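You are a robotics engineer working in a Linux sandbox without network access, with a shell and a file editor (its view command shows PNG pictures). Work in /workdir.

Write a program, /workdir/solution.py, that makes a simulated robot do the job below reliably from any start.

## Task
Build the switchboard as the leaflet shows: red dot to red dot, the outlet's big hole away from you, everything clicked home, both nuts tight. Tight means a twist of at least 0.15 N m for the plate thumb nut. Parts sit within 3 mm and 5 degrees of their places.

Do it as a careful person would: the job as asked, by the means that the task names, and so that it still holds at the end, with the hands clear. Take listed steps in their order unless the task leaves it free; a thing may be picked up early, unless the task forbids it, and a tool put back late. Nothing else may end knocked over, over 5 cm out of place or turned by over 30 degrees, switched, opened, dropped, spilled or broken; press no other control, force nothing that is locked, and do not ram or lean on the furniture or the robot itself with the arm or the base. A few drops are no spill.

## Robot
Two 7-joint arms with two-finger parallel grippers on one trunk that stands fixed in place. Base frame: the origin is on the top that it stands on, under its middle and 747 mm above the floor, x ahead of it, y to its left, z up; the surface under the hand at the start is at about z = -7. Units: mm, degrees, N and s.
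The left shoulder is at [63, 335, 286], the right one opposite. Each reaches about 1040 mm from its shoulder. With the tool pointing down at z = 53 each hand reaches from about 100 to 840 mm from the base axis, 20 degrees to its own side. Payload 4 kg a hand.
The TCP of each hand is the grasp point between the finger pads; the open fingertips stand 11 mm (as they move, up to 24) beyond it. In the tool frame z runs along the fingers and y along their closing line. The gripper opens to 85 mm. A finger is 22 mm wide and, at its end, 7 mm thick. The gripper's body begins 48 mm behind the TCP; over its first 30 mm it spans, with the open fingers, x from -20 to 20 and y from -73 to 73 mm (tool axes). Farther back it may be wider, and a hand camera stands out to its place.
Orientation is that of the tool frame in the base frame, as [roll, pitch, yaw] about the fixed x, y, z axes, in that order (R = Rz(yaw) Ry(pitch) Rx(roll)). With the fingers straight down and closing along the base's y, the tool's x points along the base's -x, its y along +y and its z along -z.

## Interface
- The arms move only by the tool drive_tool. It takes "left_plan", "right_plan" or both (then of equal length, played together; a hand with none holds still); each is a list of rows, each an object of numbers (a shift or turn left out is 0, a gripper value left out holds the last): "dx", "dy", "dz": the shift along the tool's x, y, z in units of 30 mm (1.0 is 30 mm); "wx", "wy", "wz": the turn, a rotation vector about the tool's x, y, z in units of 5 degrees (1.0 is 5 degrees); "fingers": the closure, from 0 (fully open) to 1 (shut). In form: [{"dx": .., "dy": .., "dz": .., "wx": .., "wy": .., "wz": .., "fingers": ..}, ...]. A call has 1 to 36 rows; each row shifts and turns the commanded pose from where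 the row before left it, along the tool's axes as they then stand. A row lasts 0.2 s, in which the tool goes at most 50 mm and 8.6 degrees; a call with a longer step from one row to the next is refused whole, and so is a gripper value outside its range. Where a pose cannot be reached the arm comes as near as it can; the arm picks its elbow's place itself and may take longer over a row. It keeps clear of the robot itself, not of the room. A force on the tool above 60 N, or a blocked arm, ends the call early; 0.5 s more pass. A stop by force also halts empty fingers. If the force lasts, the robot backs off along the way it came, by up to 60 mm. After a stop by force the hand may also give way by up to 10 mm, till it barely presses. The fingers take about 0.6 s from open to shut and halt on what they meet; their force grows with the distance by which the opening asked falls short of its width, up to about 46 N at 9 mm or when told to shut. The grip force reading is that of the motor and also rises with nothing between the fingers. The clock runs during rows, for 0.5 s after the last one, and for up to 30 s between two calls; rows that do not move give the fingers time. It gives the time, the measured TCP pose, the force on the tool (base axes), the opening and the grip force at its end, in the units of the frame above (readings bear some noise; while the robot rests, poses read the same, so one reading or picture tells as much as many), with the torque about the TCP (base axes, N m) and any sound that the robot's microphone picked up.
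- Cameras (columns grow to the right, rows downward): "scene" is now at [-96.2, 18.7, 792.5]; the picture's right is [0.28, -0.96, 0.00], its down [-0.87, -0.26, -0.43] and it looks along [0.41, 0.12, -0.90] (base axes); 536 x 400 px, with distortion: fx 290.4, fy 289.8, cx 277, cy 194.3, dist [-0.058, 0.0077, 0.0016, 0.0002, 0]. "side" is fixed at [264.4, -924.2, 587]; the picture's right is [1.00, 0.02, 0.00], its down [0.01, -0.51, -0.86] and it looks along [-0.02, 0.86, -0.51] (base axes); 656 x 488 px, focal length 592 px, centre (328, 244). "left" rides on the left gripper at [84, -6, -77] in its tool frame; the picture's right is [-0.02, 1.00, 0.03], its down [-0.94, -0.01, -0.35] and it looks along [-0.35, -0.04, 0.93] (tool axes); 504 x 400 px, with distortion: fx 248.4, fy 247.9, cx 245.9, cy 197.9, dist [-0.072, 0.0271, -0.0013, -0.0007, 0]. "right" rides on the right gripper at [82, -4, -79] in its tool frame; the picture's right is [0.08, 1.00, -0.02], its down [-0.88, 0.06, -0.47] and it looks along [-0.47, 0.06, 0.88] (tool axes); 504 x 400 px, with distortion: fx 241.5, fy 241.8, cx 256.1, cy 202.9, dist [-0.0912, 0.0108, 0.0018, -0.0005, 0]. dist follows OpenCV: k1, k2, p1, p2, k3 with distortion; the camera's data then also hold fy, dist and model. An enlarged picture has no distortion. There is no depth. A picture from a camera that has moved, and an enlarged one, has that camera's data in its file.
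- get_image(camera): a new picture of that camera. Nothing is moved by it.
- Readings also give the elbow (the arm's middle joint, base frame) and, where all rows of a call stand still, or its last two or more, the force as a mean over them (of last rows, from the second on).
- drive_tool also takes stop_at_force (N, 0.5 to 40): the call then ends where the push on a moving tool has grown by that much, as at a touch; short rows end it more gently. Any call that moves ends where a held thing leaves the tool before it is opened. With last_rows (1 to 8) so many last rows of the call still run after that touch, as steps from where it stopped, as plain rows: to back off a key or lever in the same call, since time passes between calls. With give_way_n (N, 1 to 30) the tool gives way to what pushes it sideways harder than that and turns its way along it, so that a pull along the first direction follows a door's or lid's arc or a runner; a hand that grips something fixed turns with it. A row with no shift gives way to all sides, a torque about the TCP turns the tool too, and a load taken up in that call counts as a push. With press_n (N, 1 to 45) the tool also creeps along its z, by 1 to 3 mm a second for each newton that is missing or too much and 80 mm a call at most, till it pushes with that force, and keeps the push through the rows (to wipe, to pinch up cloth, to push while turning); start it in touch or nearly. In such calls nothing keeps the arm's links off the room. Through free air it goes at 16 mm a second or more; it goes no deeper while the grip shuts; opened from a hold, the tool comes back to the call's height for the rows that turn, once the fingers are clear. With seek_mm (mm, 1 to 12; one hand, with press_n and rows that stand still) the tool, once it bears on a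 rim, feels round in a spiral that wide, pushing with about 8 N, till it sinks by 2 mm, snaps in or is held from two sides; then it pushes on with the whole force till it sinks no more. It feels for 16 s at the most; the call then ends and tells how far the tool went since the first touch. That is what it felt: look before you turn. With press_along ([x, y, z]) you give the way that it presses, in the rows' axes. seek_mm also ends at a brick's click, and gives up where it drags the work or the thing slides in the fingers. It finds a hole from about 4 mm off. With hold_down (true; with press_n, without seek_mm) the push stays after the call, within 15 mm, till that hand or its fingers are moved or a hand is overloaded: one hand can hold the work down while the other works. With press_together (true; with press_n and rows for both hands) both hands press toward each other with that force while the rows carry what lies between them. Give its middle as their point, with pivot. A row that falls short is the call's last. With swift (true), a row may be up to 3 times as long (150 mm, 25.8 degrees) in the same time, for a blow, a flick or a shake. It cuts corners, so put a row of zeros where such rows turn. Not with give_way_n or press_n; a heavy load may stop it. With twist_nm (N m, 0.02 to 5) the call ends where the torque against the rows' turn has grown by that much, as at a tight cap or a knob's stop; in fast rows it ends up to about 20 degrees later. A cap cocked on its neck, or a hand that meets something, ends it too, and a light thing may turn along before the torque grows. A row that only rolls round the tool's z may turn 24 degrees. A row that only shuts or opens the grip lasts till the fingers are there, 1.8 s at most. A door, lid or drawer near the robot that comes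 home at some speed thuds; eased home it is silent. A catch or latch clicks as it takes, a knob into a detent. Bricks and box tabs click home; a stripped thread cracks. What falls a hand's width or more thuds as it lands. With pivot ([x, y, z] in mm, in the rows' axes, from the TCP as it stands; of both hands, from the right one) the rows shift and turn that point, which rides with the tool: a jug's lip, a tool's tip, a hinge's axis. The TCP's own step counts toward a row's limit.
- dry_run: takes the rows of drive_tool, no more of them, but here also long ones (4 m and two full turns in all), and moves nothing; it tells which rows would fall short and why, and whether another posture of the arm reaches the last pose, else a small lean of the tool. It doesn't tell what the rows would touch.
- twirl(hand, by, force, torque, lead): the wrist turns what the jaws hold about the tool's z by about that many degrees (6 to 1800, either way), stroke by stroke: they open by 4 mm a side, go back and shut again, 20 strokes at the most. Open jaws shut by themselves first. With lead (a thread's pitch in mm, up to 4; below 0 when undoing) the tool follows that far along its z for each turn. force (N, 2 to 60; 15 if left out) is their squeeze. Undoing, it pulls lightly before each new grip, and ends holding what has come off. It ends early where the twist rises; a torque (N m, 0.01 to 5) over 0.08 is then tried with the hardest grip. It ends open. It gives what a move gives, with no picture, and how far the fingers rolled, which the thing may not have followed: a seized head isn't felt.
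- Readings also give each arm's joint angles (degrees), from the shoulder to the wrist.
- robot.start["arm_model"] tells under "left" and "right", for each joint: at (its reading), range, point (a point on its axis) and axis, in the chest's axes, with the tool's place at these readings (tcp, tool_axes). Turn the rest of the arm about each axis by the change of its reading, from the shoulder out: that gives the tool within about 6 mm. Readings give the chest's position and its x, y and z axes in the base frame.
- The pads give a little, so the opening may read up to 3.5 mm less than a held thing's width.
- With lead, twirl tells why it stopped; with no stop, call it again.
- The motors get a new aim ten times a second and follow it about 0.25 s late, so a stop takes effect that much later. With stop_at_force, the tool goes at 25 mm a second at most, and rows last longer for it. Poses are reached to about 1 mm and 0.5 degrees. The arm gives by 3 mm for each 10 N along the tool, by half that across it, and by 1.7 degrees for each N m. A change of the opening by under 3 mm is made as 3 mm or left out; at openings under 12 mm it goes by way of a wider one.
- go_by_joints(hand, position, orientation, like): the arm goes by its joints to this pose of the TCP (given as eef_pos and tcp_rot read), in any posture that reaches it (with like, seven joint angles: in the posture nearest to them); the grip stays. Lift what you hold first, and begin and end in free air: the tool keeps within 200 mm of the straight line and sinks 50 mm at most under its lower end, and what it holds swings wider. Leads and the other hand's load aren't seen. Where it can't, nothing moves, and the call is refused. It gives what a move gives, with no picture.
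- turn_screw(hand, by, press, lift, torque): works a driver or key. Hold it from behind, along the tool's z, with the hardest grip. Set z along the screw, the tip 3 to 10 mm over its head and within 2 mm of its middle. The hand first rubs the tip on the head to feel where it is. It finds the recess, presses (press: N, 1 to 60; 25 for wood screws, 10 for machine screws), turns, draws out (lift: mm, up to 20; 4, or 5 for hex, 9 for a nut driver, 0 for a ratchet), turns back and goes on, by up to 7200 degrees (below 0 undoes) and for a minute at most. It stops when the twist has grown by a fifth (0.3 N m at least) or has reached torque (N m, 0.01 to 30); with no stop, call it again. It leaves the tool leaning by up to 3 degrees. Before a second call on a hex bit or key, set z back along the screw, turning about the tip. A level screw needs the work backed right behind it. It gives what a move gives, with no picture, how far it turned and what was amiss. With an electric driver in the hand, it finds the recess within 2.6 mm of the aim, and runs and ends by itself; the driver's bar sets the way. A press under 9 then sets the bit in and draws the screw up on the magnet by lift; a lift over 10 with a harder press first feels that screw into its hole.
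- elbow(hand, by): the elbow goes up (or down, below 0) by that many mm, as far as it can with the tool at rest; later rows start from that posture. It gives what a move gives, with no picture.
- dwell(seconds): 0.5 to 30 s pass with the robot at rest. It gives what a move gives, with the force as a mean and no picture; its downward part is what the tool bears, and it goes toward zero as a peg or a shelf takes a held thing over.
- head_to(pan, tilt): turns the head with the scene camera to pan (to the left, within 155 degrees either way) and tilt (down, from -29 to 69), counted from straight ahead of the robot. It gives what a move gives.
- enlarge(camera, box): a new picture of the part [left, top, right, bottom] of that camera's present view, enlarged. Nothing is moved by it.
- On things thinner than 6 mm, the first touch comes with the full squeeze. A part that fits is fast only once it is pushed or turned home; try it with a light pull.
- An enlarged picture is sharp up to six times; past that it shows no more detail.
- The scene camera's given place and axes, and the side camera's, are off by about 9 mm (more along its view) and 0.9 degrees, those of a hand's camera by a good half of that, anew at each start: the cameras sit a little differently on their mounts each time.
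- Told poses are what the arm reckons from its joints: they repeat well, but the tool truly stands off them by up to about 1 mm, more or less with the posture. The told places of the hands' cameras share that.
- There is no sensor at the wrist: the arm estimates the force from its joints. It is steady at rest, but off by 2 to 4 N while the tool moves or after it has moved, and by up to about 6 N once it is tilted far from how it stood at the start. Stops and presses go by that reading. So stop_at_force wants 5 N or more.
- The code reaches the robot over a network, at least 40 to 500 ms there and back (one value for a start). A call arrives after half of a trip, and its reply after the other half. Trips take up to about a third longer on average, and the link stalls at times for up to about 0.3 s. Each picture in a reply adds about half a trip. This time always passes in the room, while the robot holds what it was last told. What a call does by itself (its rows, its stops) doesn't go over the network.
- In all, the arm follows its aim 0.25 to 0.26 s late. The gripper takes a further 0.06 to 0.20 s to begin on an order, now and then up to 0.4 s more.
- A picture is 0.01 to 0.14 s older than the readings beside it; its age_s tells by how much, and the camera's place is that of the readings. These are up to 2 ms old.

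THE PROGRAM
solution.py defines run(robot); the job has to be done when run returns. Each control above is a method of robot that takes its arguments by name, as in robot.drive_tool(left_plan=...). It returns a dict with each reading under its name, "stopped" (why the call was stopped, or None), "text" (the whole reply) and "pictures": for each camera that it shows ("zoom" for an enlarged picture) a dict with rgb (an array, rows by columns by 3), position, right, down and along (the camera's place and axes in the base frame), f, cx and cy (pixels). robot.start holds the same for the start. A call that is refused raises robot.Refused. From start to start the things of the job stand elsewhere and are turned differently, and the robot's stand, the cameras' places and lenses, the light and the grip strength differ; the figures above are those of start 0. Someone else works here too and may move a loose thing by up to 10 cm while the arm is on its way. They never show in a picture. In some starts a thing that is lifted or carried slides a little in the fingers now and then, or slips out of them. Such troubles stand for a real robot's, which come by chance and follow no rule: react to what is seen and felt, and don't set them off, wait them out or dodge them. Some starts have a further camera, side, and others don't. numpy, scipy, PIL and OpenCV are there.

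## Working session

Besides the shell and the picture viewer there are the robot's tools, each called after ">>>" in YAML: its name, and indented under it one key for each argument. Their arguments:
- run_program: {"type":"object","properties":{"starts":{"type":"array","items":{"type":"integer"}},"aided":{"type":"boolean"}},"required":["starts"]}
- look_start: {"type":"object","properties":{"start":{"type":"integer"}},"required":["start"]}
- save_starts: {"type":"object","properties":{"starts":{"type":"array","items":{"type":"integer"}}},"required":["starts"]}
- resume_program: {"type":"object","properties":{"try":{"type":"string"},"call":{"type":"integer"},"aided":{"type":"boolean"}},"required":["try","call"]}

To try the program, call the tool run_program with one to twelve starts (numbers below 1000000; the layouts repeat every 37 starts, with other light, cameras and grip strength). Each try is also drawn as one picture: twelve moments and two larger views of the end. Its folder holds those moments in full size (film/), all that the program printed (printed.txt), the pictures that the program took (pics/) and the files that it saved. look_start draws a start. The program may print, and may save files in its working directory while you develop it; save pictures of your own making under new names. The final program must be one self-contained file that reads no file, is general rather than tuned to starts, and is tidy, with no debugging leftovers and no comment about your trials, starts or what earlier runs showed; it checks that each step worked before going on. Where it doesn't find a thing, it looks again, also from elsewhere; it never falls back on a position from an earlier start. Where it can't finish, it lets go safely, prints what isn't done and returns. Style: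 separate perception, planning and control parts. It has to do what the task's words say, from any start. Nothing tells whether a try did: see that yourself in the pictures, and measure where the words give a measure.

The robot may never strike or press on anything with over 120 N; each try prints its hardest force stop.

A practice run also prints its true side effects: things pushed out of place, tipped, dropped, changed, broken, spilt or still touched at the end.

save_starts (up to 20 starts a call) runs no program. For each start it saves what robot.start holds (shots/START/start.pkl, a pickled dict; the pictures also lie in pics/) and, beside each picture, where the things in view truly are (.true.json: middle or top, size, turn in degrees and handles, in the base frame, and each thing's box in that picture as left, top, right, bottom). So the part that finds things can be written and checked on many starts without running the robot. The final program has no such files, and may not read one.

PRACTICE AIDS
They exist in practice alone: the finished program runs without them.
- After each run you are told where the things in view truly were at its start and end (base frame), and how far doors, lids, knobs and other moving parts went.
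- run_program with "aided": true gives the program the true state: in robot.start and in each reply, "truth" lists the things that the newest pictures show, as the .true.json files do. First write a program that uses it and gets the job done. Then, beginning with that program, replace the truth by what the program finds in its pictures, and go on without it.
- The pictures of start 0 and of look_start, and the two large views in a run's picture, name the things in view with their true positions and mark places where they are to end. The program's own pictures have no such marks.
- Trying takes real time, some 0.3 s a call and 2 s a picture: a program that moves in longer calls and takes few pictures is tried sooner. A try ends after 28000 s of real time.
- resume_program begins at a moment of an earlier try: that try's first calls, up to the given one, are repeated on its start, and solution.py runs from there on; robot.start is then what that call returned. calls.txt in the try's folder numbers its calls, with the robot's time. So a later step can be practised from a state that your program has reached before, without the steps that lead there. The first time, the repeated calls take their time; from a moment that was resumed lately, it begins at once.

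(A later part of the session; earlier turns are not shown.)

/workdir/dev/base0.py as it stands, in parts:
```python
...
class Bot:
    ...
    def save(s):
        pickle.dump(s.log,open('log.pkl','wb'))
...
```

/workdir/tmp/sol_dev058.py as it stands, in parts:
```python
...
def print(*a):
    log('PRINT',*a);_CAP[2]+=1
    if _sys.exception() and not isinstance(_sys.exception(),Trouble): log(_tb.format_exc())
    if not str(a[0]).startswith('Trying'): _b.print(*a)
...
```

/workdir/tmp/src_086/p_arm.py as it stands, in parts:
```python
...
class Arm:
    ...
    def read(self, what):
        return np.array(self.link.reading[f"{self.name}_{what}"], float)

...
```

```bash
cd /workdir && awk '$2>1440 && $2<1900' runs/086_start1146/calls.txt | grep -v dry_run | awk '{printf "%s:%s:%s ", $1,$2,$4} END{print ""}' | fold -w 220; ls runs/086_start1146/pics | grep png | sed -n '1,6p;205,290p' | tr '\n' ' '; cat runs/086_start1146/pics/$(ls runs/086_start1146/pics | grep json | sed -n 230p); ls dev tmp/*.py | tr '\n' ' '
```

```text
799:1442.0:go_by_joints 801:1449.9:drive_tool 802:1451.5:drive_tool 803:1454.1:elbow 804:1455.5:drive_tool 805:1455.5:enlarge 806:1456.9:drive_tool 807:1457.9:drive_tool 808:1458.9:drive_tool 809:1459.8:drive_tool 810:14
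62.0:drive_tool 811:1463.9:drive_tool 812:1465.5:drive_tool 813:1466.6:drive_tool 815:1470.7:drive_tool 816:1470.8:enlarge 817:1471.0:enlarge 818:1473.1:drive_tool 819:1474.1:drive_tool 820:1476.7:drive_tool 821:1478.6:d
rive_tool 822:1480.6:drive_tool 823:1497.6:drive_tool 824:1499.5:drive_tool 825:1500.7:drive_tool 826:1502.3:drive_tool 827:1503.5:drive_tool 829:1511.7:drive_tool 830:1512.5:drive_tool 832:1514.3:drive_tool 833:1515.3:d
rive_tool 834:1518.7:drive_tool 835:1520.1:drive_tool 836:1521.7:drive_tool 837:1522.9:drive_tool 839:1524.8:drive_tool 840:1525.8:drive_tool 841:1525.9:enlarge 842:1527.3:drive_tool 843:1529.5:drive_tool 844:1530.9:driv
e_tool 845:1532.4:drive_tool 846:1533.6:drive_tool 848:1541.7:drive_tool 849:1542.7:drive_tool 851:1551.7:drive_tool 852:1554.2:drive_tool 853:1558.2:go_by_joints 855:1566.2:drive_tool 856:1567.9:drive_tool 857:1571.7:go
_by_joints 858:1571.8:enlarge 860:1575.2:drive_tool 861:1575.3:enlarge 863:1578.3:drive_tool 864:1578.3:enlarge 866:1588.2:drive_tool 867:1588.3:enlarge 869:1591.4:drive_tool 870:1593.6:go_by_joints 871:1593.7:enlarge 87
3:1597.6:drive_tool 874:1600.2:go_by_joints 875:1600.2:enlarge 877:1603.2:drive_tool 878:1603.2:enlarge 880:1612.1:drive_tool 881:1615.1:go_by_joints 882:1617.0:drive_tool 883:1617.1:enlarge 884:1618.7:drive_tool 885:161
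8.8:enlarge 886:1620.4:drive_tool 887:1620.4:enlarge 888:1622.2:drive_tool 889:1622.2:enlarge 890:1624.0:drive_tool 891:1624.1:enlarge 892:1625.7:drive_tool 893:1625.8:enlarge 894:1627.4:drive_tool 895:1627.4:enlarge 896
:1629.0:drive_tool 897:1629.1:enlarge 898:1630.7:drive_tool 899:1630.8:enlarge 901:1637.1:drive_tool 902:1639.0:drive_tool 903:1639.1:enlarge 904:1640.7:drive_tool 905:1640.8:enlarge 906:1642.5:drive_tool 907:1642.6:enla
rge 908:1644.3:drive_tool 909:1644.4:enlarge 910:1646.1:drive_tool 911:1646.2:enlarge 912:1647.8:drive_tool 913:1647.9:enlarge 914:1649.5:drive_tool 915:1649.5:enlarge 916:1651.3:drive_tool 917:1651.5:enlarge 918:1653.1:
drive_tool 919:1653.2:enlarge 921:1664.6:drive_tool 922:1666.9:go_by_joints 923:1667.0:enlarge 925:1670.8:drive_tool 926:1670.8:enlarge 928:1677.9:drive_tool 929:1680.2:go_by_joints 931:1688.0:drive_tool 932:1688.8:drive
_tool 933:1691.0:elbow 934:1691.1:enlarge 936:1694.7:drive_tool 937:1694.7:enlarge 939:1701.6:drive_tool 940:1701.6:enlarge 942:1705.4:drive_tool 943:1705.5:enlarge 945:1710.1:drive_tool 946:1710.1:enlarge 948:1717.2:dri
ve_tool 949:1717.2:enlarge 951:1720.7:drive_tool 952:1720.7:enlarge 954:1724.5:drive_tool 955:1724.7:enlarge 957:1728.0:drive_tool 958:1728.1:enlarge 960:1738.2:drive_tool 961:1741.2:go_by_joints 963:1746.0:drive_tool 96
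4:1748.3:go_by_joints 965:1748.4:enlarge 967:1752.4:drive_tool 968:1752.4:enlarge 970:1756.9:drive_tool 971:1759.4:go_by_joints 972:1759.4:enlarge 974:1766.6:drive_tool 975:1766.6:enlarge 977:1770.3:drive_tool 978:1772.6
:go_by_joints 979:1772.8:enlarge 981:1777.0:drive_tool 982:1777.1:enlarge 984:1780.0:drive_tool 985:1780.0:enlarge 986:1784.3:drive_tool 988:1791.3:drive_tool 989:1793.3:drive_tool 990:1793.3:enlarge 991:1794.9:drive_too
l 992:1795.0:enlarge 993:1796.6:drive_tool 994:1796.7:enlarge 995:1798.4:drive_tool 996:1798.5:enlarge 997:1800.2:drive_tool 998:1800.3:enlarge 999:1801.9:drive_tool 1000:1801.9:enlarge 1001:1803.5:drive_tool 1002:1803.6
:enlarge 1003:1805.2:drive_tool 1004:1805.3:enlarge 1005:1806.9:drive_tool 1006:1806.9:enlarge 1008:1813.5:drive_tool 1009:1815.4:drive_tool 1010:1815.4:enlarge 1011:1817.2:drive_tool 1012:1817.2:enlarge 1013:1819.0:driv
e_tool 1014:1819.0:enlarge 1015:1820.6:drive_tool 1016:1820.7:enlarge 1017:1822.3:drive_tool 1018:1822.3:enlarge 1019:1824.0:drive_tool 1020:1824.0:enlarge 1021:1825.6:drive_tool 1022:1825.7:enlarge 1023:1827.3:drive_too
l 1024:1827.3:enlarge 1025:1828.9:drive_tool 1026:1829.0:enlarge 1028:1840.1:drive_tool 1029:1840.1:enlarge 1031:1843.6:drive_tool 1032:1843.6:enlarge 1034:1849.5:drive_tool 1036:1857.4:drive_tool 1037:1858.2:drive_tool 
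1038:1860.5:elbow 1039:1860.5:enlarge 1041:1864.2:drive_tool 1042:1864.2:enlarge 1044:1871.0:drive_tool 1045:1871.1:enlarge 1047:1874.9:drive_tool 1048:1875.0:enlarge 1050:1879.8:drive_tool 1051:1879.9:enlarge 1053:1887.
3:drive_tool 1054:1887.4:enlarge 1056:1890.8:drive_tool 1057:1890.8:enlarge 1059:1894.4:drive_tool 1060:1894.5:enlarge 1062:1897.8:drive_tool 1063:1897.9:enlarge 
000_left.png 000_right.png 000_scene.png 000_side.png 002_scene.png 004_scene.png 1477_zoom.png 1479_zoom.png 147_zoom.png 1481_zoom.png 1483_zoom.png 1485_zoom.png 1487_zoom.png 1489_zoom.png 1491_zoom.png 1493_zoom.png 1497_zoom.png 1499_zoom.png 1501_zoom.png 1503_zoom.png 1505_zoom.png 1507_zoom.png 1509_zoom.png 150_zoom.png 1511_zoom.png 1513_zoom.png 1516_zoom.png 1520_zoom.png 1523_zoom.png 1527_zoom.png 1530_zoom.png 1533_zoom.png 1536_zoom.png 1539_zoom.png 1542_zoom.png 1545_zoom.png 1548_zoom.png 1551_zoom.png 1554_zoom.png 1557_zoom.png 155_zoom.png 1560_zoom.png 1563_zoom.png 1567_zoom.png 1571_zoom.png 1578_zoom.png 1580_zoom.png 1582_zoom.png 1584_zoom.png 1586_zoom.png 1588_zoom.png 1590_zoom.png 1592_zoom.png 1594_zoom.png 1598_zoom.png 159_zoom.png 1600_zoom.png 1602_zoom.png 1604_zoom.png 1606_zoom.png 1608_zoom.png 1611_zoom.png 1613_zoom.png 1615_zoom.png 1619_zoom.png 1622_zoom.png 1630_zoom.png 1633_zoom.png 1636_zoom.png 1639_zoom.png 163_zoom.png 1642_zoom.png 1645_zoom.png 1648_zoom.png 1651_zoom.png 1654_zoom.png 1661_zoom.png 1664_zoom.png 1668_zoom.png 1671_zoom.png 1674_zoom.png 1677_zoom.png 1680_zoom.png 1686_zoom.png 1689_zoom.png 168_zoom.png 1691_zoom.png 1693_zoom.png 1695_zoom.png 1697_zoom.png 1699_zoom.png 1701_zoom.png {"position": [522.8, -650.0, 260.0], "right": [-0.7675, 0.619, 0.1665], "down": [0.5979, 0.5975, 0.5344], "along": [0.2313, 0.5097, -0.8286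], "f": 267.9, "cx": 186.8, "cy": 236.3, "age_s": 0.015}tmp/b.py tmp/e.py tmp/ed1.py tmp/final.py tmp/final_050.py tmp/final_070.py tmp/final_077.py tmp/final_081.py tmp/final_086.py tmp/final_try.py tmp/lib.py tmp/probe.py tmp/probe2.py tmp/probe_head.py tmp/resume.py tmp/sol_dev058.py tmp/starts.py tmp/x_back.py tmp/x_cap.py tmp/x_drag.py tmp/x_drop.py tmp/x_drop2.py tmp/x_drop3.py tmp/x_flip.py tmp/x_gap.py tmp/x_l.py tmp/x_long.py tmp/x_n.py tmp/x_nut.py tmp/x_row.py tmp/x_seed.py  dev: b1.py b2.py b3.py b4.py b5.py b6.py b7.py base0.py cov.py d.sh data.py e1.py e2.py exp.py l.sh last.sh long.sh mkresume.py mon.sh mont.py p.sh r.sh rec.py sub.py sum.sh t1.py t10.py t11.py t12.py t13.py t14.py t15.py t16.py t17.py t18.py t19.py t2.py t20.py t21.py t22.py t23.py t3.py t30.py t31.py t32.py t33.py t34.py t35.py t36.py t37.py t38.py t39.py t4.py t40.py t41.py t42.py t43.py t44.py t45.py t46.py t47.py t48.py t49.py t5.py t50.py t51.py t52.py t53.py t54.py t55.py t6.py t60.py t61.py t62.py t63.py t64.py t65.py t66.py t67.py t68.py t69.py t7.py t70.py t71.py t72.py t73.py t74.py t75.py t76.py t77.py t78.py t79.py t8.py t80.py t81.py t82.py t9.py tab.py unseat.py unseat2.py unused.py v.py w1.py w10.py w11.py w12.py w13.py w2.py w3.py w4.py w5.py w6.py w7.py w8.py w9.py 
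```

```bash
cd /workdir && cat src/g_recognise.py
```

```text
# Logarithmic ranges: brightness against the table's and blueness, first on upright faces, which mirror
# the table, then on level ones, which in shadow look like upright ones; last the greenness.
LOOKS = {
    "white": ((-0.5, 3.0), (-0.15, 0.12), (0.3, 3.0), (-0.12, 0.1), (-0.03, 0.03)),
    "dark": ((-4.0, -0.85), (-0.1, 0.35), (-2.0, -0.35), (-0.1, 0.1), (-0.05, 0.06)),
    "glossy": ((-4.0, -0.5), (-0.1, 0.35), (-2.0, -0.05), (-0.1, 0.1), (-0.05, 0.05)),
    "hole": ((-4.0, -0.6), (-1.0, 0.4), (-4.0, -0.5), (-1.0, 0.4), (-0.2, 0.2)),
    "pocket": ((-4.0, -0.6), (-3.0, 0.2), (-4.0, 2.0), (-3.0, -0.2), (0.0, 1.0)),
    "steel": ((-0.8, 0.6), (-0.12, 0.3), (-0.3, 1.5), (-0.12, 0.08), (-0.04, 0.04)),
    "mirror": ((-0.9, 0.6), (-0.12, 0.4), (-0.6, 1.2), (-0.12, 0.2), (-0.06, 0.06)),
    "grey": ((-1.5, -0.4), (-0.15, 0.2), (-0.3, 0.4), (-0.07, 0.07), (-0.04, 0.04)),
    "cream": ((-0.7, 0.5), (-0.4, -0.12), (-0.2, 1.0), (-0.3, -0.08), (-0.02, 0.12)),
    "green": ((-2.0, 1.0), (0.0, 0.7), (-1.0, 1.0), (-0.1, 0.5), (0.16, 2.0)),
    "blue": ((-2.0, 1.0), (0.5, 3.0), (-1.0, 1.0), (0.5, 3.0), (-0.3, 0.16)),
    "red": ((-2.0, 1.0), (-3.0, 0.0), (-1.0, 1.0), (-3.0, -0.2), (-2.0, -0.22)),
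    "wood": ((-2.0, 0.0), (-1.2, -0.1), (-1.2, 0.4), (-1.3, -0.25), (-0.2, 0.12)),
    "brass": ((-2.0, 2.0), (-3.0, -0.4), (-1.0, 2.0), (-3.0, -0.3), (0.0, 1.0)),
    "print": ((-4.0, 3.0), (-3.0, 3.0), (-4.0, 3.0), (-3.0, 3.0), (-3.0, 3.0)),
}
COLOURS = np.array(sorted([*LOOKS, "table"]))


class Evidence:
    """How much better each colour would explain each bit of a view than the known things do."""

    STRIDE = 3

    def __init__(self, view):
        self.view = view
        coarse = np.s_[::self.STRIDE, ::self.STRIDE]
        colours = view.colours
        light, blue, green, table, wood = (layer[coarse].ravel() for layer in (
            colours.light, colours.blue, colours.green, colours.table, colours.wood))
        self.shape = view.clear[coarse].shape
        self.pixels = np.indices(self.shape)[::-1].reshape(2, -1).T * float(self.STRIDE)

        def within(values, limits, soft):
            return ramp(values, limits[0] - soft, limits[0]) * ramp(values, limits[1] + soft, limits[1])

        def match(colour):
            if colour == "table":
                return [np.maximum(table * ramp(light, -1.2, -0.8), wood / 2)] * 2
            looks = LOOKS[colour]
            upright, level = (within(light, looks[k], 0.3) * within(blue, looks[k + 1], 0.1) for k in (0, 2))
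            return np.array([upright, np.maximum(level, 0.7 * upright)]) * within(green, looks[4], 0.06)

        matches = np.array([match(colour) for colour in COLOURS])
        colour, self.distance, _ = first_hits(view, view.others, self.pixels)
        known = matches[COLOURS.searchsorted(colour), :, np.arange(len(colour))].max(axis=1)
        self.gains = (matches - np.maximum(known, 0.15)) * view.clear[coarse].ravel()

    def oddness(self, kinds):
        """A picture of how much each bit looks like a part of these kinds that isn't known yet."""
        colours = {solid.colour for kind in kinds for solid in kind.solids[:2]} - {"mirror"}
        odd = self.gains[COLOURS.searchsorted(list(colours))].max(axis=(0, 1)).reshape(self.shape)
        return np.kron(odd.clip(0), np.ones((self.STRIDE,) * 2, np.float32))[:self.view.size[1], :self.view.size[0]]

    def rough_scores(self, kind, poses, share):
        """The area that a part would explain at each pose, from a share of its specks."""
        points, normals, colours = (values[:int(share * len(values))] for values in kind.specks)
        local = inverse(self.view.pose) @ poses
        seen = apply(local, points)
        cells = np.rint((seen[..., :2] / seen[..., 2:] * self.view.focal + self.view.centre) / self.STRIDE)
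        inside = np.all((cells >= 0) & (cells < self.shape[::-1]), axis=-1)
        index = np.where(inside, cells @ [1, self.shape[1]], 0).astype(int)
        distance = np.sqrt(np.einsum("npi,npi->np", seen, seen))
        eyes = -np.einsum("ni,nij->nj", local[:, :3, 3], local[:, :3, :3])
        area = np.maximum(eyes @ normals.T - np.sum(points * normals, axis=1), 0) / distance
        level = poses[:, 2, :3] @ unit(normals).T > 0.75
        gain = self.gains[COLOURS.searchsorted(colours), level.astype(int), index]
        return np.sum(gain * area * (inside & (distance < self.distance[index] + 2)), axis=1) / share

    def score(self, kind, pose):
        """The area that a part at a pose explains, and the area that it shows."""
        colour, distance, normal = first_hits(self.view, [(pose, kind.solids)], self.pixels)
        shown = np.flatnonzero((distance < self.distance + 2) & self.view.shows(self.pixels))
        area = (self.STRIDE * self.view.depth(pose[:3, 3]) / self.view.focal[0]) ** 2
        gain = self.gains[COLOURS.searchsorted(colour[shown]), (normal[shown, 2] > 0.75).astype(int), shown]
        return np.array([gain.sum(), len(shown)]) * area


class Sighting:
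    """A guess at a part, fitted to the edges in some views, and how well the views bear it out."""

    def __init__(self, evidence, kind, pose, slack, axes=np.eye(4)):
        frame = axes.copy()
        frame[:3, 3] = apply(pose, kind.middle)
        fit = Fit([each.view for each in evidence], kind.solids, pose, slack, (2.5, 1.2, 0.8), frame)
        self.kind, self.pose, self.support = kind, fit.pose, fit.support
        score, area = sum(each.score(kind, fit.pose) for each in evidence)
        self.match = score / max(area, 100.0)
        self.merit = score * (0.3 + self.support)
        self.quality = self.support + max(self.match, 0)
        self.edges = fit.count * fit.support

    @property
    def sure(self):
        return self.match > 0.35 and self.support > 0.68

    @property
    def likely(self):
        return self.support > np.interp(self.match, (0, 0.2), (0.78, 0.58))


def climb(evidence, kind, seeds, spread, keep, axes=np.eye(4)):
    """Improves the best of some poses by chance steps of some spread along and about the axes.

    Returns the best score and pose.
    """
    def scores_of(poses, share):
        chunks = np.array_split(poses, len(poses) // 120 + 1)
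        return sum(np.concatenate([each.rough_scores(kind, chunk, share) for chunk in chunks]) for each in evidence)

    chance = np.random.default_rng(0)
    poses = seeds[np.argsort(-scores_of(seeds, 0.2))[:keep]]
    for size in np.geomspace(1, 0.15, 9):
        tries = max(24, 90 // len(poses))
        steps = chance.normal(size=(len(poses) * tries, 6)) * spread * size
        steps[::tries] = 0
        moved = np.repeat(poses @ shift(*kind.middle), tries, axis=0)
        moved[:, :3, :3] = turns(steps[:, 3:] @ axes[:3, :3].T)[:, :3, :3] @ moved[:, :3, :3]
        moved[:, :3, 3] += steps[:, :3] @ axes[:3, :3].T
        moved = moved @ shift(*-kind.middle)
        scores = scores_of(moved, 0.35 if size > 0.4 else 1.0).reshape(-1, tries)
        best = np.arange(len(poses)) * tries + scores.argmax(axis=1)
        poses = moved[best[np.argsort(-scores.max(axis=1))[:max(2, int(0.75 * len(poses)))]]]
    return scores.max(), poses[0]


def scattered(pose, kind, spread, count):
    """Poses strewn about one, up to some spread along and about its level axes."""
    steps = np.random.default_rng(0).uniform(-1, 1, (count, 6)) * spread
    frame = shift(*apply(pose, kind.middle)) @ turn(z=heading(pose[:3, 0]))
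    return frame @ turns(steps[:, 3:], steps[:, :3]) @ inverse(frame) @ pose


def lying_like(pose, kind):
    """The pose of a part that is turned like this one and lies on the origin."""
    centred = shift(*-apply(pose, kind.middle)) @ pose
    return shift(z=-apply(centred, kind.corners)[:, 2].min()) @ centred


def resting_poses(kind, point):
    """For each face that a part can lie on, poses turned every way about a point of its support."""
    faces = [np.eye(4), turn(x=90), turn(x=180)] + ([turn(y=90), turn(y=-90), turn(x=-90)] if kind.turns else [])
    places = turns([(0, 0, yaw) for yaw in range(0, 360, 20) for _ in range(5)],
                   point + np.tile([(0, 0, 0), (6, 0, 0), (-6, 0, 0), (0, 6, 0), (0, -6, 0)], (18, 1)))
    return [places @ lying_like(face, kind) for face in faces]


def look_alikes(part, kinds):
    """The kinds and poses that look much like a part: those of its size, or all round ones."""
    kind = part.kind
    if kind.in_row:
        changes = [turn(z=angle) for angle in range(0, 360, 90 if kind.size[0] > kind.size[1] else 180)]
        return [(other, part.pose @ change) for other in kinds for change in changes
                if np.array_equal(other.grip_size, kind.grip_size)]
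    return [(other, part.pose @ shift(*kind.middle) @ turn(y=angle) @ shift(*-other.middle))
            for other in kinds for angle in (0, 180) if other is kind or not (other.turns or kind.turns)]


def rough_guesses(evidence, kinds, point, anyhow):
    """Kinds and poses of parts that lie flat on a point, or lean there anyhow; those first whose colours fit best."""
    starts = sorted(((kind, seeds) for kind in kinds for seeds in resting_poses(kind, point)),
                    key=lambda start: -sum(each.rough_scores(*start, 0.2) for each in evidence).max())
    guesses = [(*climb(evidence, kind, seeds, (3.5, 3.5, 0.5, 0, 0, 10), 4), kind) for kind, seeds in starts[:16]]
    if anyhow:
        places = point + np.random.default_rng(0).uniform((-9, -9, -8), (9, 9, 30), (3000, 3))
        for kind in kinds:
            seeds = poses_of(Rotation.random(3000, 0), places) @ shift(*-kind.middle)
            guesses.append((*climb(evidence, kind, seeds, (3, 3, 3, 12, 12, 12), 50), kind))
    return [(kind, pose) for _, pose, kind in sorted(guesses, key=lambda guess: -guess[0])]


def polished(sighting, refit, spread, tries):
    """A sighting with little support, bettered by fitting it anew from poses strewn about it."""
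    kind = sighting.kind
    for step in np.random.default_rng(0).uniform(-1, 1, (tries, 6)) * spread:
        if sighting.support < 0.88:
            start = sighting.pose @ shift(*kind.middle + step[:3]) @ turn(*step[3:]) @ shift(*-kind.middle)
            sighting = max(sighting, refit(kind, start), key=lambda each: each.quality)
    return sighting


def recognise(views, kinds, wanted, point, anyhow=False):
    """The likeliest small part that lies flat on a point, or else leans there anyhow.

    A module whose face can't be made out is taken for one of the wanted kinds.
    """
    def sighting(kind, pose):
        tilt = 5 if anyhow or kind.turns else 0.1
        return Sighting(evidence, kind, pose, (3, 3, 1 + anyhow, tilt, tilt, 6))

    evidence = [Evidence(view) for view in views]
    best = max((sighting(*guess) for guess in rough_guesses(evidence, kinds, point, anyhow)[:6]),
               key=lambda each: each.merit)
    if best.kind.in_row:
        alike = look_alikes(polished(best, sighting, (3, 3, 3, 15, 15, 15), 40 * anyhow), kinds)
        return sighting(*max(alike, key=lambda guess: sum(each.score(*guess)[0] + 25 * (guess[0] in wanted)
                                                          for each in evidence)))
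    alike, foot = look_alikes(best, kinds), np.append(apply(best.pose, best.kind.middle)[:2], point[2])
    for kind in [kind for kind in kinds if not (kind.turns or best.kind.turns)]:
        upright, sideways, upended = resting_poses(kind, foot)
        alike += [(kind, pose) for pose in (upright[0], upended[0], *sideways[::5])]
    found = sorted((sighting(*guess) for guess in alike), key=lambda each: each.edges)
    unlike = {(each.kind, round(each.pose[2, 2])): each for each in found}.values()
    return max((polished(sighting(each.kind, each.pose), sighting, (4, 4, 4, 25, 25, 25), 40 * anyhow)
                for each in {*unlike, *found[-4:]}), key=lambda each: each.edges * (1 + 0.03 * each.pose[2, 2]))


def follow(views, part, slack, axes=np.eye(4)):
    """A sighting of a part that should be within about some slack of its pose. The farther off, the less it counts."""
    evidence = [Evidence(view) for view in views]
    sighting = Sighting(evidence, part.kind, part.pose, np.divide(slack, 5), axes)
    if sighting.support > 0.85:
        return sighting
    _, pose = climb(evidence, part.kind, np.array([part.pose] * 4), np.array(slack), 4, axes)
    if part.kind.turns is None:
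        pose = pose @ turn(z=-turn_of(inverse(part.pose) @ pose)[2])
    others = [Sighting(evidence, part.kind, start, slack, axes) for start in (part.pose, pose)]
    for other in others:
        moved = (apply(other.pose, part.kind.middle) - part.middle) @ axes[:3, :3]
        other.quality -= min(0.05 + 0.02 * norm(moved / np.maximum(slack[:3], 1)) ** 2, 0.45)
    return max(sighting, *others, key=lambda each: each.quality)


def follow_down(views, part, depth, slack, axes=np.eye(4)):
    """The best sighting of a part that may have sunk straight down by up to some depth."""
    sightings = []
    for z in np.linspace(0, depth, int(depth / (1.5 * slack[2])) + 2):
        sightings.append(follow(views, Part(part.kind, shift(z=-z) @ part.pose), slack, axes))
        if sightings[-1].support > 0.84:
            break
    return max(sightings, key=lambda each: each.quality)


def rocker_contrast(view, kind, pose):
    """How much an upright rocker's flank differs from its top near the end that should stand out."""
    toward = unit(apply(inverse(pose), view.eye))
    points = [[(np.sign(toward[0]) * x, y, HEAD + z) for y in range(9, 15)] for x, z in ((8.8, 2.3), (7.6, 4.0))]
    pixels = view.project(apply(pose, np.multiply(points, kind.scale)))
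    flank, top = view.sample(view.colours.light, pixels).mean(axis=1)
    seen = abs(toward[0]) > 0.2 and abs(toward[1]) < 0.3 and pose[2, 2] > 0.95 and view.shows(pixels).all()
    return abs(top - flank) if seen else np.nan


def truer_upended(evidence, part):
    """The kind and pose of the carrier, the cap or a nut if its edges fit clearly better with its ends swapped."""
    def sighting(kind, pose):
        tilt = 5 if kind.turns else 0.1
        return Sighting([evidence], kind, pose, (3, 3, 0.5, tilt, tilt, 6))

    as_thought, upended = (sighting(*guess) for guess in look_alikes(part, [part.kind]))
    if as_thought.support < 0.88:
        spread = (3, 1, 3, 0, 12 * bool(part.kind.turns), 0)
        as_thought, upended = (polished(each, sighting, spread, 16) for each in (as_thought, upended))
    return (part.kind, upended.pose) if upended.support > max(as_thought.support + 0.07, 0.88) else None


def truer_look_alike(view, part, kinds):
    """The true kind and pose of a small part that a view shows to be another than thought, or the other way round.

    Only a module's face that looks up is lit well enough to tell its kind from one view.
    """
    evidence, kind = Evidence(view), part.kind
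    if not kind.in_row:
        return truer_upended(evidence, part)
    kinds = kinds if part.pose[2, 2] > 0.9 else [kind]
    best = max(look_alikes(part, kinds), key=lambda guess: evidence.score(*guess)[0])
    if evidence.score(*best)[0] > evidence.score(kind, part.pose)[0] + 70:
        return best
    weight = 300 if kind.name == "switch" else 0
    as_thought, turned_round = (evidence.score(kind, pose)[0] + weight * rocker_contrast(view, kind, pose)
                                for pose in (part.pose, part.pose @ turn(z=180)))
    if kind.name in ("switch", "bell push") and turned_round > as_thought + 15:
        return kind, part.pose @ turn(z=180)
    return None


def measure_box(views, pose):
    """The support, the box's pose and the kit's scale, from close views of the box's ends."""
    evidence, found = [Evidence(view) for view in views], []
    for scale in np.arange(0.9, 1.12, 0.03):
        kind = make_kinds(scale)["box"]
        seeds = scattered(shift(z=(scale - 1) * BOX_HEIGHT) @ pose, kind, (20, 10, 3, 0, 0, 2), 300)
        _, start = climb(evidence, kind, seeds, (4, 2, 1, 0, 0, 0.5), 4)
        fit = Fit(views, kind.solids, start, (4, 4, 3, 0, 0, 1), (5, 3, 1.5, 0.8), start, 0.03)
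        found.append((fit.support, fit.pose, scale * fit.scale))
    return max(found, key=lambda each: each[0])


def settled(poses, kind, heights):
    """Level poses of a long part, each lowered and tilted till it rests on a plan of heights."""
    under = np.array(list(itertools.product(np.linspace(-0.5, 0.5, 33), np.linspace(-0.5, 0.5, 4), [0]))) * kind.size
    tilts = turns(list(itertools.product(range(-36, 37, 6), range(-14, 15, 2), [0])))
    floor = Plan.at(heights, apply(poses, under))
    lifts = np.array([np.max(floor - rise, axis=1) for rise in apply(tilts, under)[..., 2].astype(np.float32)])
    poses = poses @ tilts[lifts.argmin(axis=0)]
    poses[:, 2, 3] = lifts.min(axis=0)
    return poses


def find_long_part(views, part, heights):
    """The likeliest pose of the grid or the plate, which has been moved or has fallen from where it was."""
    evidence, kind = [Evidence(view) for view in views], part.kind
    level = shift(*part.middle) @ turn(z=heading(part.pose[:3, 0]))
    seeds = [settled(scattered(level, kind, (110, 140, 0, 0, 0, yaw), 5000), kind, heights) for yaw in (25, 90)]
    seeds.append(scattered(shift(z=-25) @ part.pose, kind, (25, 35, 35, 30, 10, 10), 3000))
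    return climb(evidence, kind, np.vstack(seeds), (8, 5, 4, 8, 2, 2), 40, level)[1]


def measure_long_part(views, part):
    """A sighting of the grid or the plate from close views of its ends."""
    def sighting(kind, pose):
        return Sighting(evidence, kind, pose, (3, 3, 3, 5, 1, 1), pose)

    evidence, kind = [Evidence(view) for view in views], part.kind
    seeds = scattered(part.pose, kind, (6, 5, 7, 14, 1, 1.5), 800)
    _, pose = climb(evidence, kind, seeds, (2, 2, 2, 4, 0.7, 0.7), 8, part.pose)
    best = polished(sighting(kind, pose), sighting, (2, 3, 4, 4, 0.7, 0.5), 16)
    if kind.name not in DOT_X:
        return best
    return max((sighting(kind, red_dot_first(views, Part(kind, best.pose @ turn(z=angle)))) for angle in (0, 180)),
               key=lambda each: each.quality)
```

```bash
cd /workdir && cat > tmp/m1146.py <<'EOF'
from PIL import Image, ImageDraw
d='/workdir/runs/086_start1146/pics/'
ids=[805,816,817,841,858,861,864,867,871]
W,H=504,400
im=Image.new('RGB',(W*3,H*3))
for k,i in enumerate(ids):
    p=Image.open(f'{d}{i}_zoom.png').convert('RGB'); print(i,p.size)
    p=p.resize((W,H)); ImageDraw.Draw(p).text((5,5),str(i),fill=(255,255,0))
    im.paste(p,((k%3)*W,(k//3)*H))
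im.save('/workdir/tmp/m1146.png')
EOF
python tmp/m1146.py; sed -n '760,858p' runs/086_start1146/calls.txt | awk '{printf "%s:%s:%s ", $1,$2,$4} END{print ""}' | fold -w 220
```

```text
760:1375.0:drive_tool 761:1377.8:drive_tool 762:1379.8:drive_tool 763:1381.7:drive_tool 764:1383.7:drive_tool 765:1385.7:drive_tool 766:1387.2:drive_tool 767:1388.8:drive_tool 768:1389.0:dry_run 769:1391.4:drive_tool 770
:1391.4:enlarge 771:1391.7:dry_run 772:1395.0:drive_tool 773:1397.6:go_by_joints 774:1397.6:enlarge 775:1397.8:dry_run 776:1401.0:drive_tool 777:1401.1:enlarge 778:1403.3:dry_run 779:1407.9:drive_tool 780:1407.9:enlarge 
781:1408.2:dry_run 782:1411.1:drive_tool 783:1411.2:enlarge 784:1411.4:dry_run 785:1414.6:drive_tool 786:1414.6:enlarge 787:1416.8:dry_run 788:1421.4:drive_tool 789:1421.5:enlarge 790:1421.7:dry_run 791:1424.7:drive_tool
 792:1424.7:enlarge 793:1425.0:dry_run 794:1427.5:drive_tool 795:1427.6:enlarge 796:1429.5:dry_run 797:1437.3:drive_tool 798:1438.5:drive_tool 799:1442.0:go_by_joints 800:1442.2:dry_run 801:1449.9:drive_tool 802:1451.5:d
rive_tool 803:1454.1:elbow 804:1455.5:drive_tool 805:1455.5:enlarge 806:1456.9:drive_tool 807:1457.9:drive_tool 808:1458.9:drive_tool 809:1459.8:drive_tool 810:1462.0:drive_tool 811:1463.9:drive_tool 812:1465.5:drive_too
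l 813:1466.6:drive_tool 814:1466.8:dry_run 815:1470.7:drive_tool 816:1470.8:enlarge 817:1471.0:enlarge 818:1473.1:drive_tool 819:1474.1:drive_tool 820:1476.7:drive_tool 821:1478.6:drive_tool 822:1480.6:drive_tool 823:149
7.6:drive_tool 824:1499.5:drive_tool 825:1500.7:drive_tool 826:1502.3:drive_tool 827:1503.5:drive_tool 828:1503.9:dry_run 829:1511.7:drive_tool 830:1512.5:drive_tool 831:1512.6:dry_run 832:1514.3:drive_tool 833:1515.3:dr
ive_tool 834:1518.7:drive_tool 835:1520.1:drive_tool 836:1521.7:drive_tool 837:1522.9:drive_tool 838:1523.1:dry_run 839:1524.8:drive_tool 840:1525.8:drive_tool 841:1525.9:enlarge 842:1527.3:drive_tool 843:1529.5:drive_to
ol 844:1530.9:drive_tool 845:1532.4:drive_tool 846:1533.6:drive_tool 847:1533.8:dry_run 848:1541.7:drive_tool 849:1542.7:drive_tool 850:1543.2:dry_run 851:1551.7:drive_tool 852:1554.2:drive_tool 853:1558.2:go_by_joints 8
54:1558.3:dry_run 855:1566.2:drive_tool 856:1567.9:drive_tool 857:1571.7:go_by_joints 858:1571.8:enlarge Traceback (most recent call last):
  File "/workdir/tmp/m1146.py", line 7, in <module>
    p=Image.open(f'{d}{i}_zoom.png').convert('RGB'); print(i,p.size)
      ~~~~~~~~~~^^^^^^^^^^^^^^^^^^^^
    fp = builtins.open(filename, "rb")
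FileNotFoundError: [Errno 2] No such file or directory: '/workdir/runs/086_start1146/pics/805_zoom.png'
```

View /workdir/tmp/m1146.png

```text
The path /workdir/tmp/m1146.png does not exist. Please provide a valid path.
```

```bash
cd /workdir && cat > tmp/m1146.py <<'EOF'
import glob,os
from PIL import Image, ImageDraw
r='/workdir/runs/086_start1146/'
calls=[int(l.split()[0]) for l in open(r+'calls.txt') if 'enlarge' in l]
pics=sorted(glob.glob(r+'pics/*_zoom.png'),key=lambda f:int(os.path.basename(f).split('_')[0]))
print(len(calls),len(pics))
of=dict(zip(calls,pics))
if __name__=='__main__':
    ids=[805,816,817,841,858,861,864,867,871]
    W,H=504,400
    im=Image.new('RGB',(W*3,H*3))
    for k,i in enumerate(ids):
        p=Image.open(of[i]).convert('RGB'); print(i,os.path.basename(of[i]),p.size,open(of[i][:-3]+'json').read()[:48])
        p=p.resize((W,H)); ImageDraw.Draw(p).text((5,5),str(i),fill=(255,255,0))
        im.paste(p,((k%3)*W,(k//3)*H))
    im.save('/workdir/tmp/m1146.png')
EOF
python tmp/m1146.py
```

```text
955 955
805 863_zoom.png (504, 396) {"position": [441.5, -114.5, 155.7], "right": [-
816 874_zoom.png (504, 396) {"position": [303.5, -339.3, 195.0], "right": [-
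817 875_zoom.png (504, 396) {"position": [303.6, -339.2, 195.0], "right": [-
841 900_zoom.png (504, 396) {"position": [641.7, 148.5, 148.8], "right": [-0
858 917_zoom.png (504, 396) {"position": [320.7, -159.4, 392.6], "right": [0
861 920_zoom.png (504, 396) {"position": [495.8, -285.3, 297.7], "right": [0
864 924_zoom.png (504, 396) {"position": [492.9, -57.1, 275.3], "right": [0.
867 927_zoom.png (504, 396) {"position": [168.1, -428.7, 568.8], "right": [-
871 931_zoom.png (504, 396) {"position": [239.1, -567.9, 521.1], "right": [-
```

View /workdir/tmp/m1146.png

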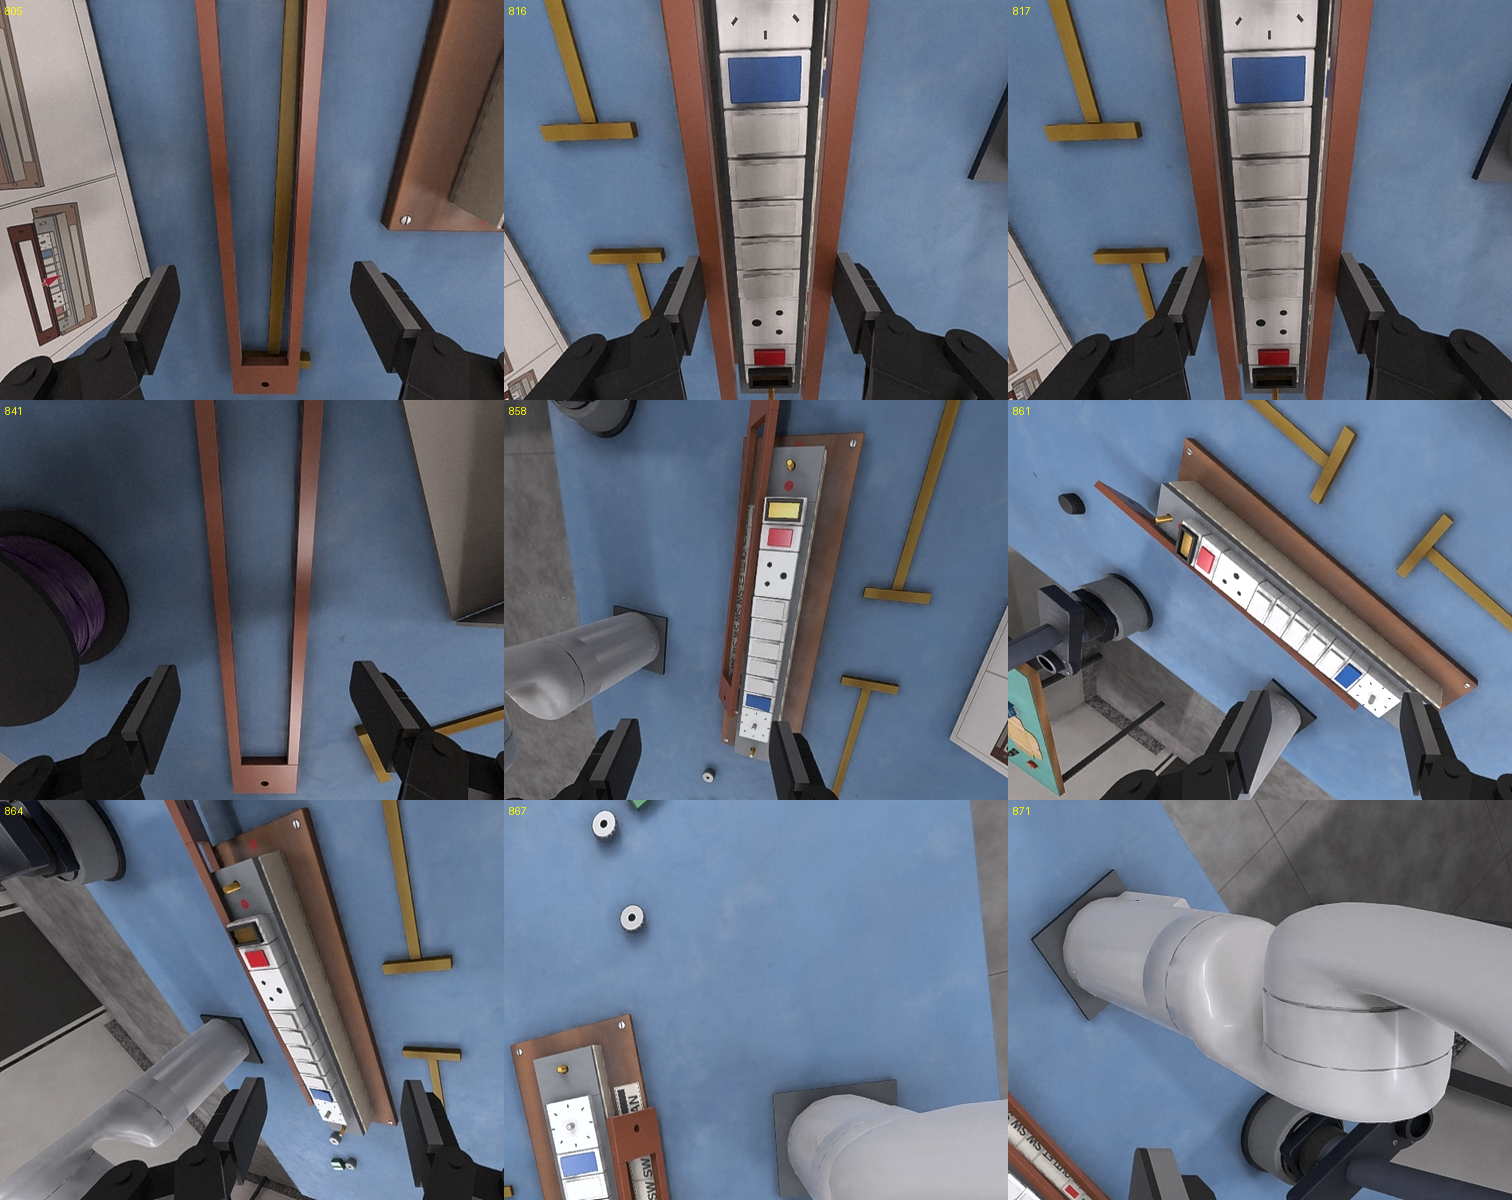

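```bash
cd /workdir && cmp solution.py tmp/final_086.py && cmp solution.py runs/086_start1146/solution.py && echo same; for d in runs/086_*; do echo $d $(grep -c slipped $d/printed.txt) $(tail -1 $d/printed.txt); done
```

```text
same
runs/086_start1112 0 The switchboard is built.
runs/086_start1115 2 The switchboard is built.
runs/086_start1128 0 The switchboard is built.
runs/086_start1137 0 The switchboard is built.
runs/086_start1138 2 The switchboard is built.
runs/086_start1139 0 The switchboard is built.
runs/086_start1141 0 The switchboard is built.
runs/086_start1142 0 The switchboard is built.
runs/086_start1143 0 The switchboard is built.
runs/086_start1144 2 The switchboard is built.
runs/086_start1145 0 The switchboard is built.
runs/086_start1146 3 Not done: plate, cap, carrier, nut, nut
```

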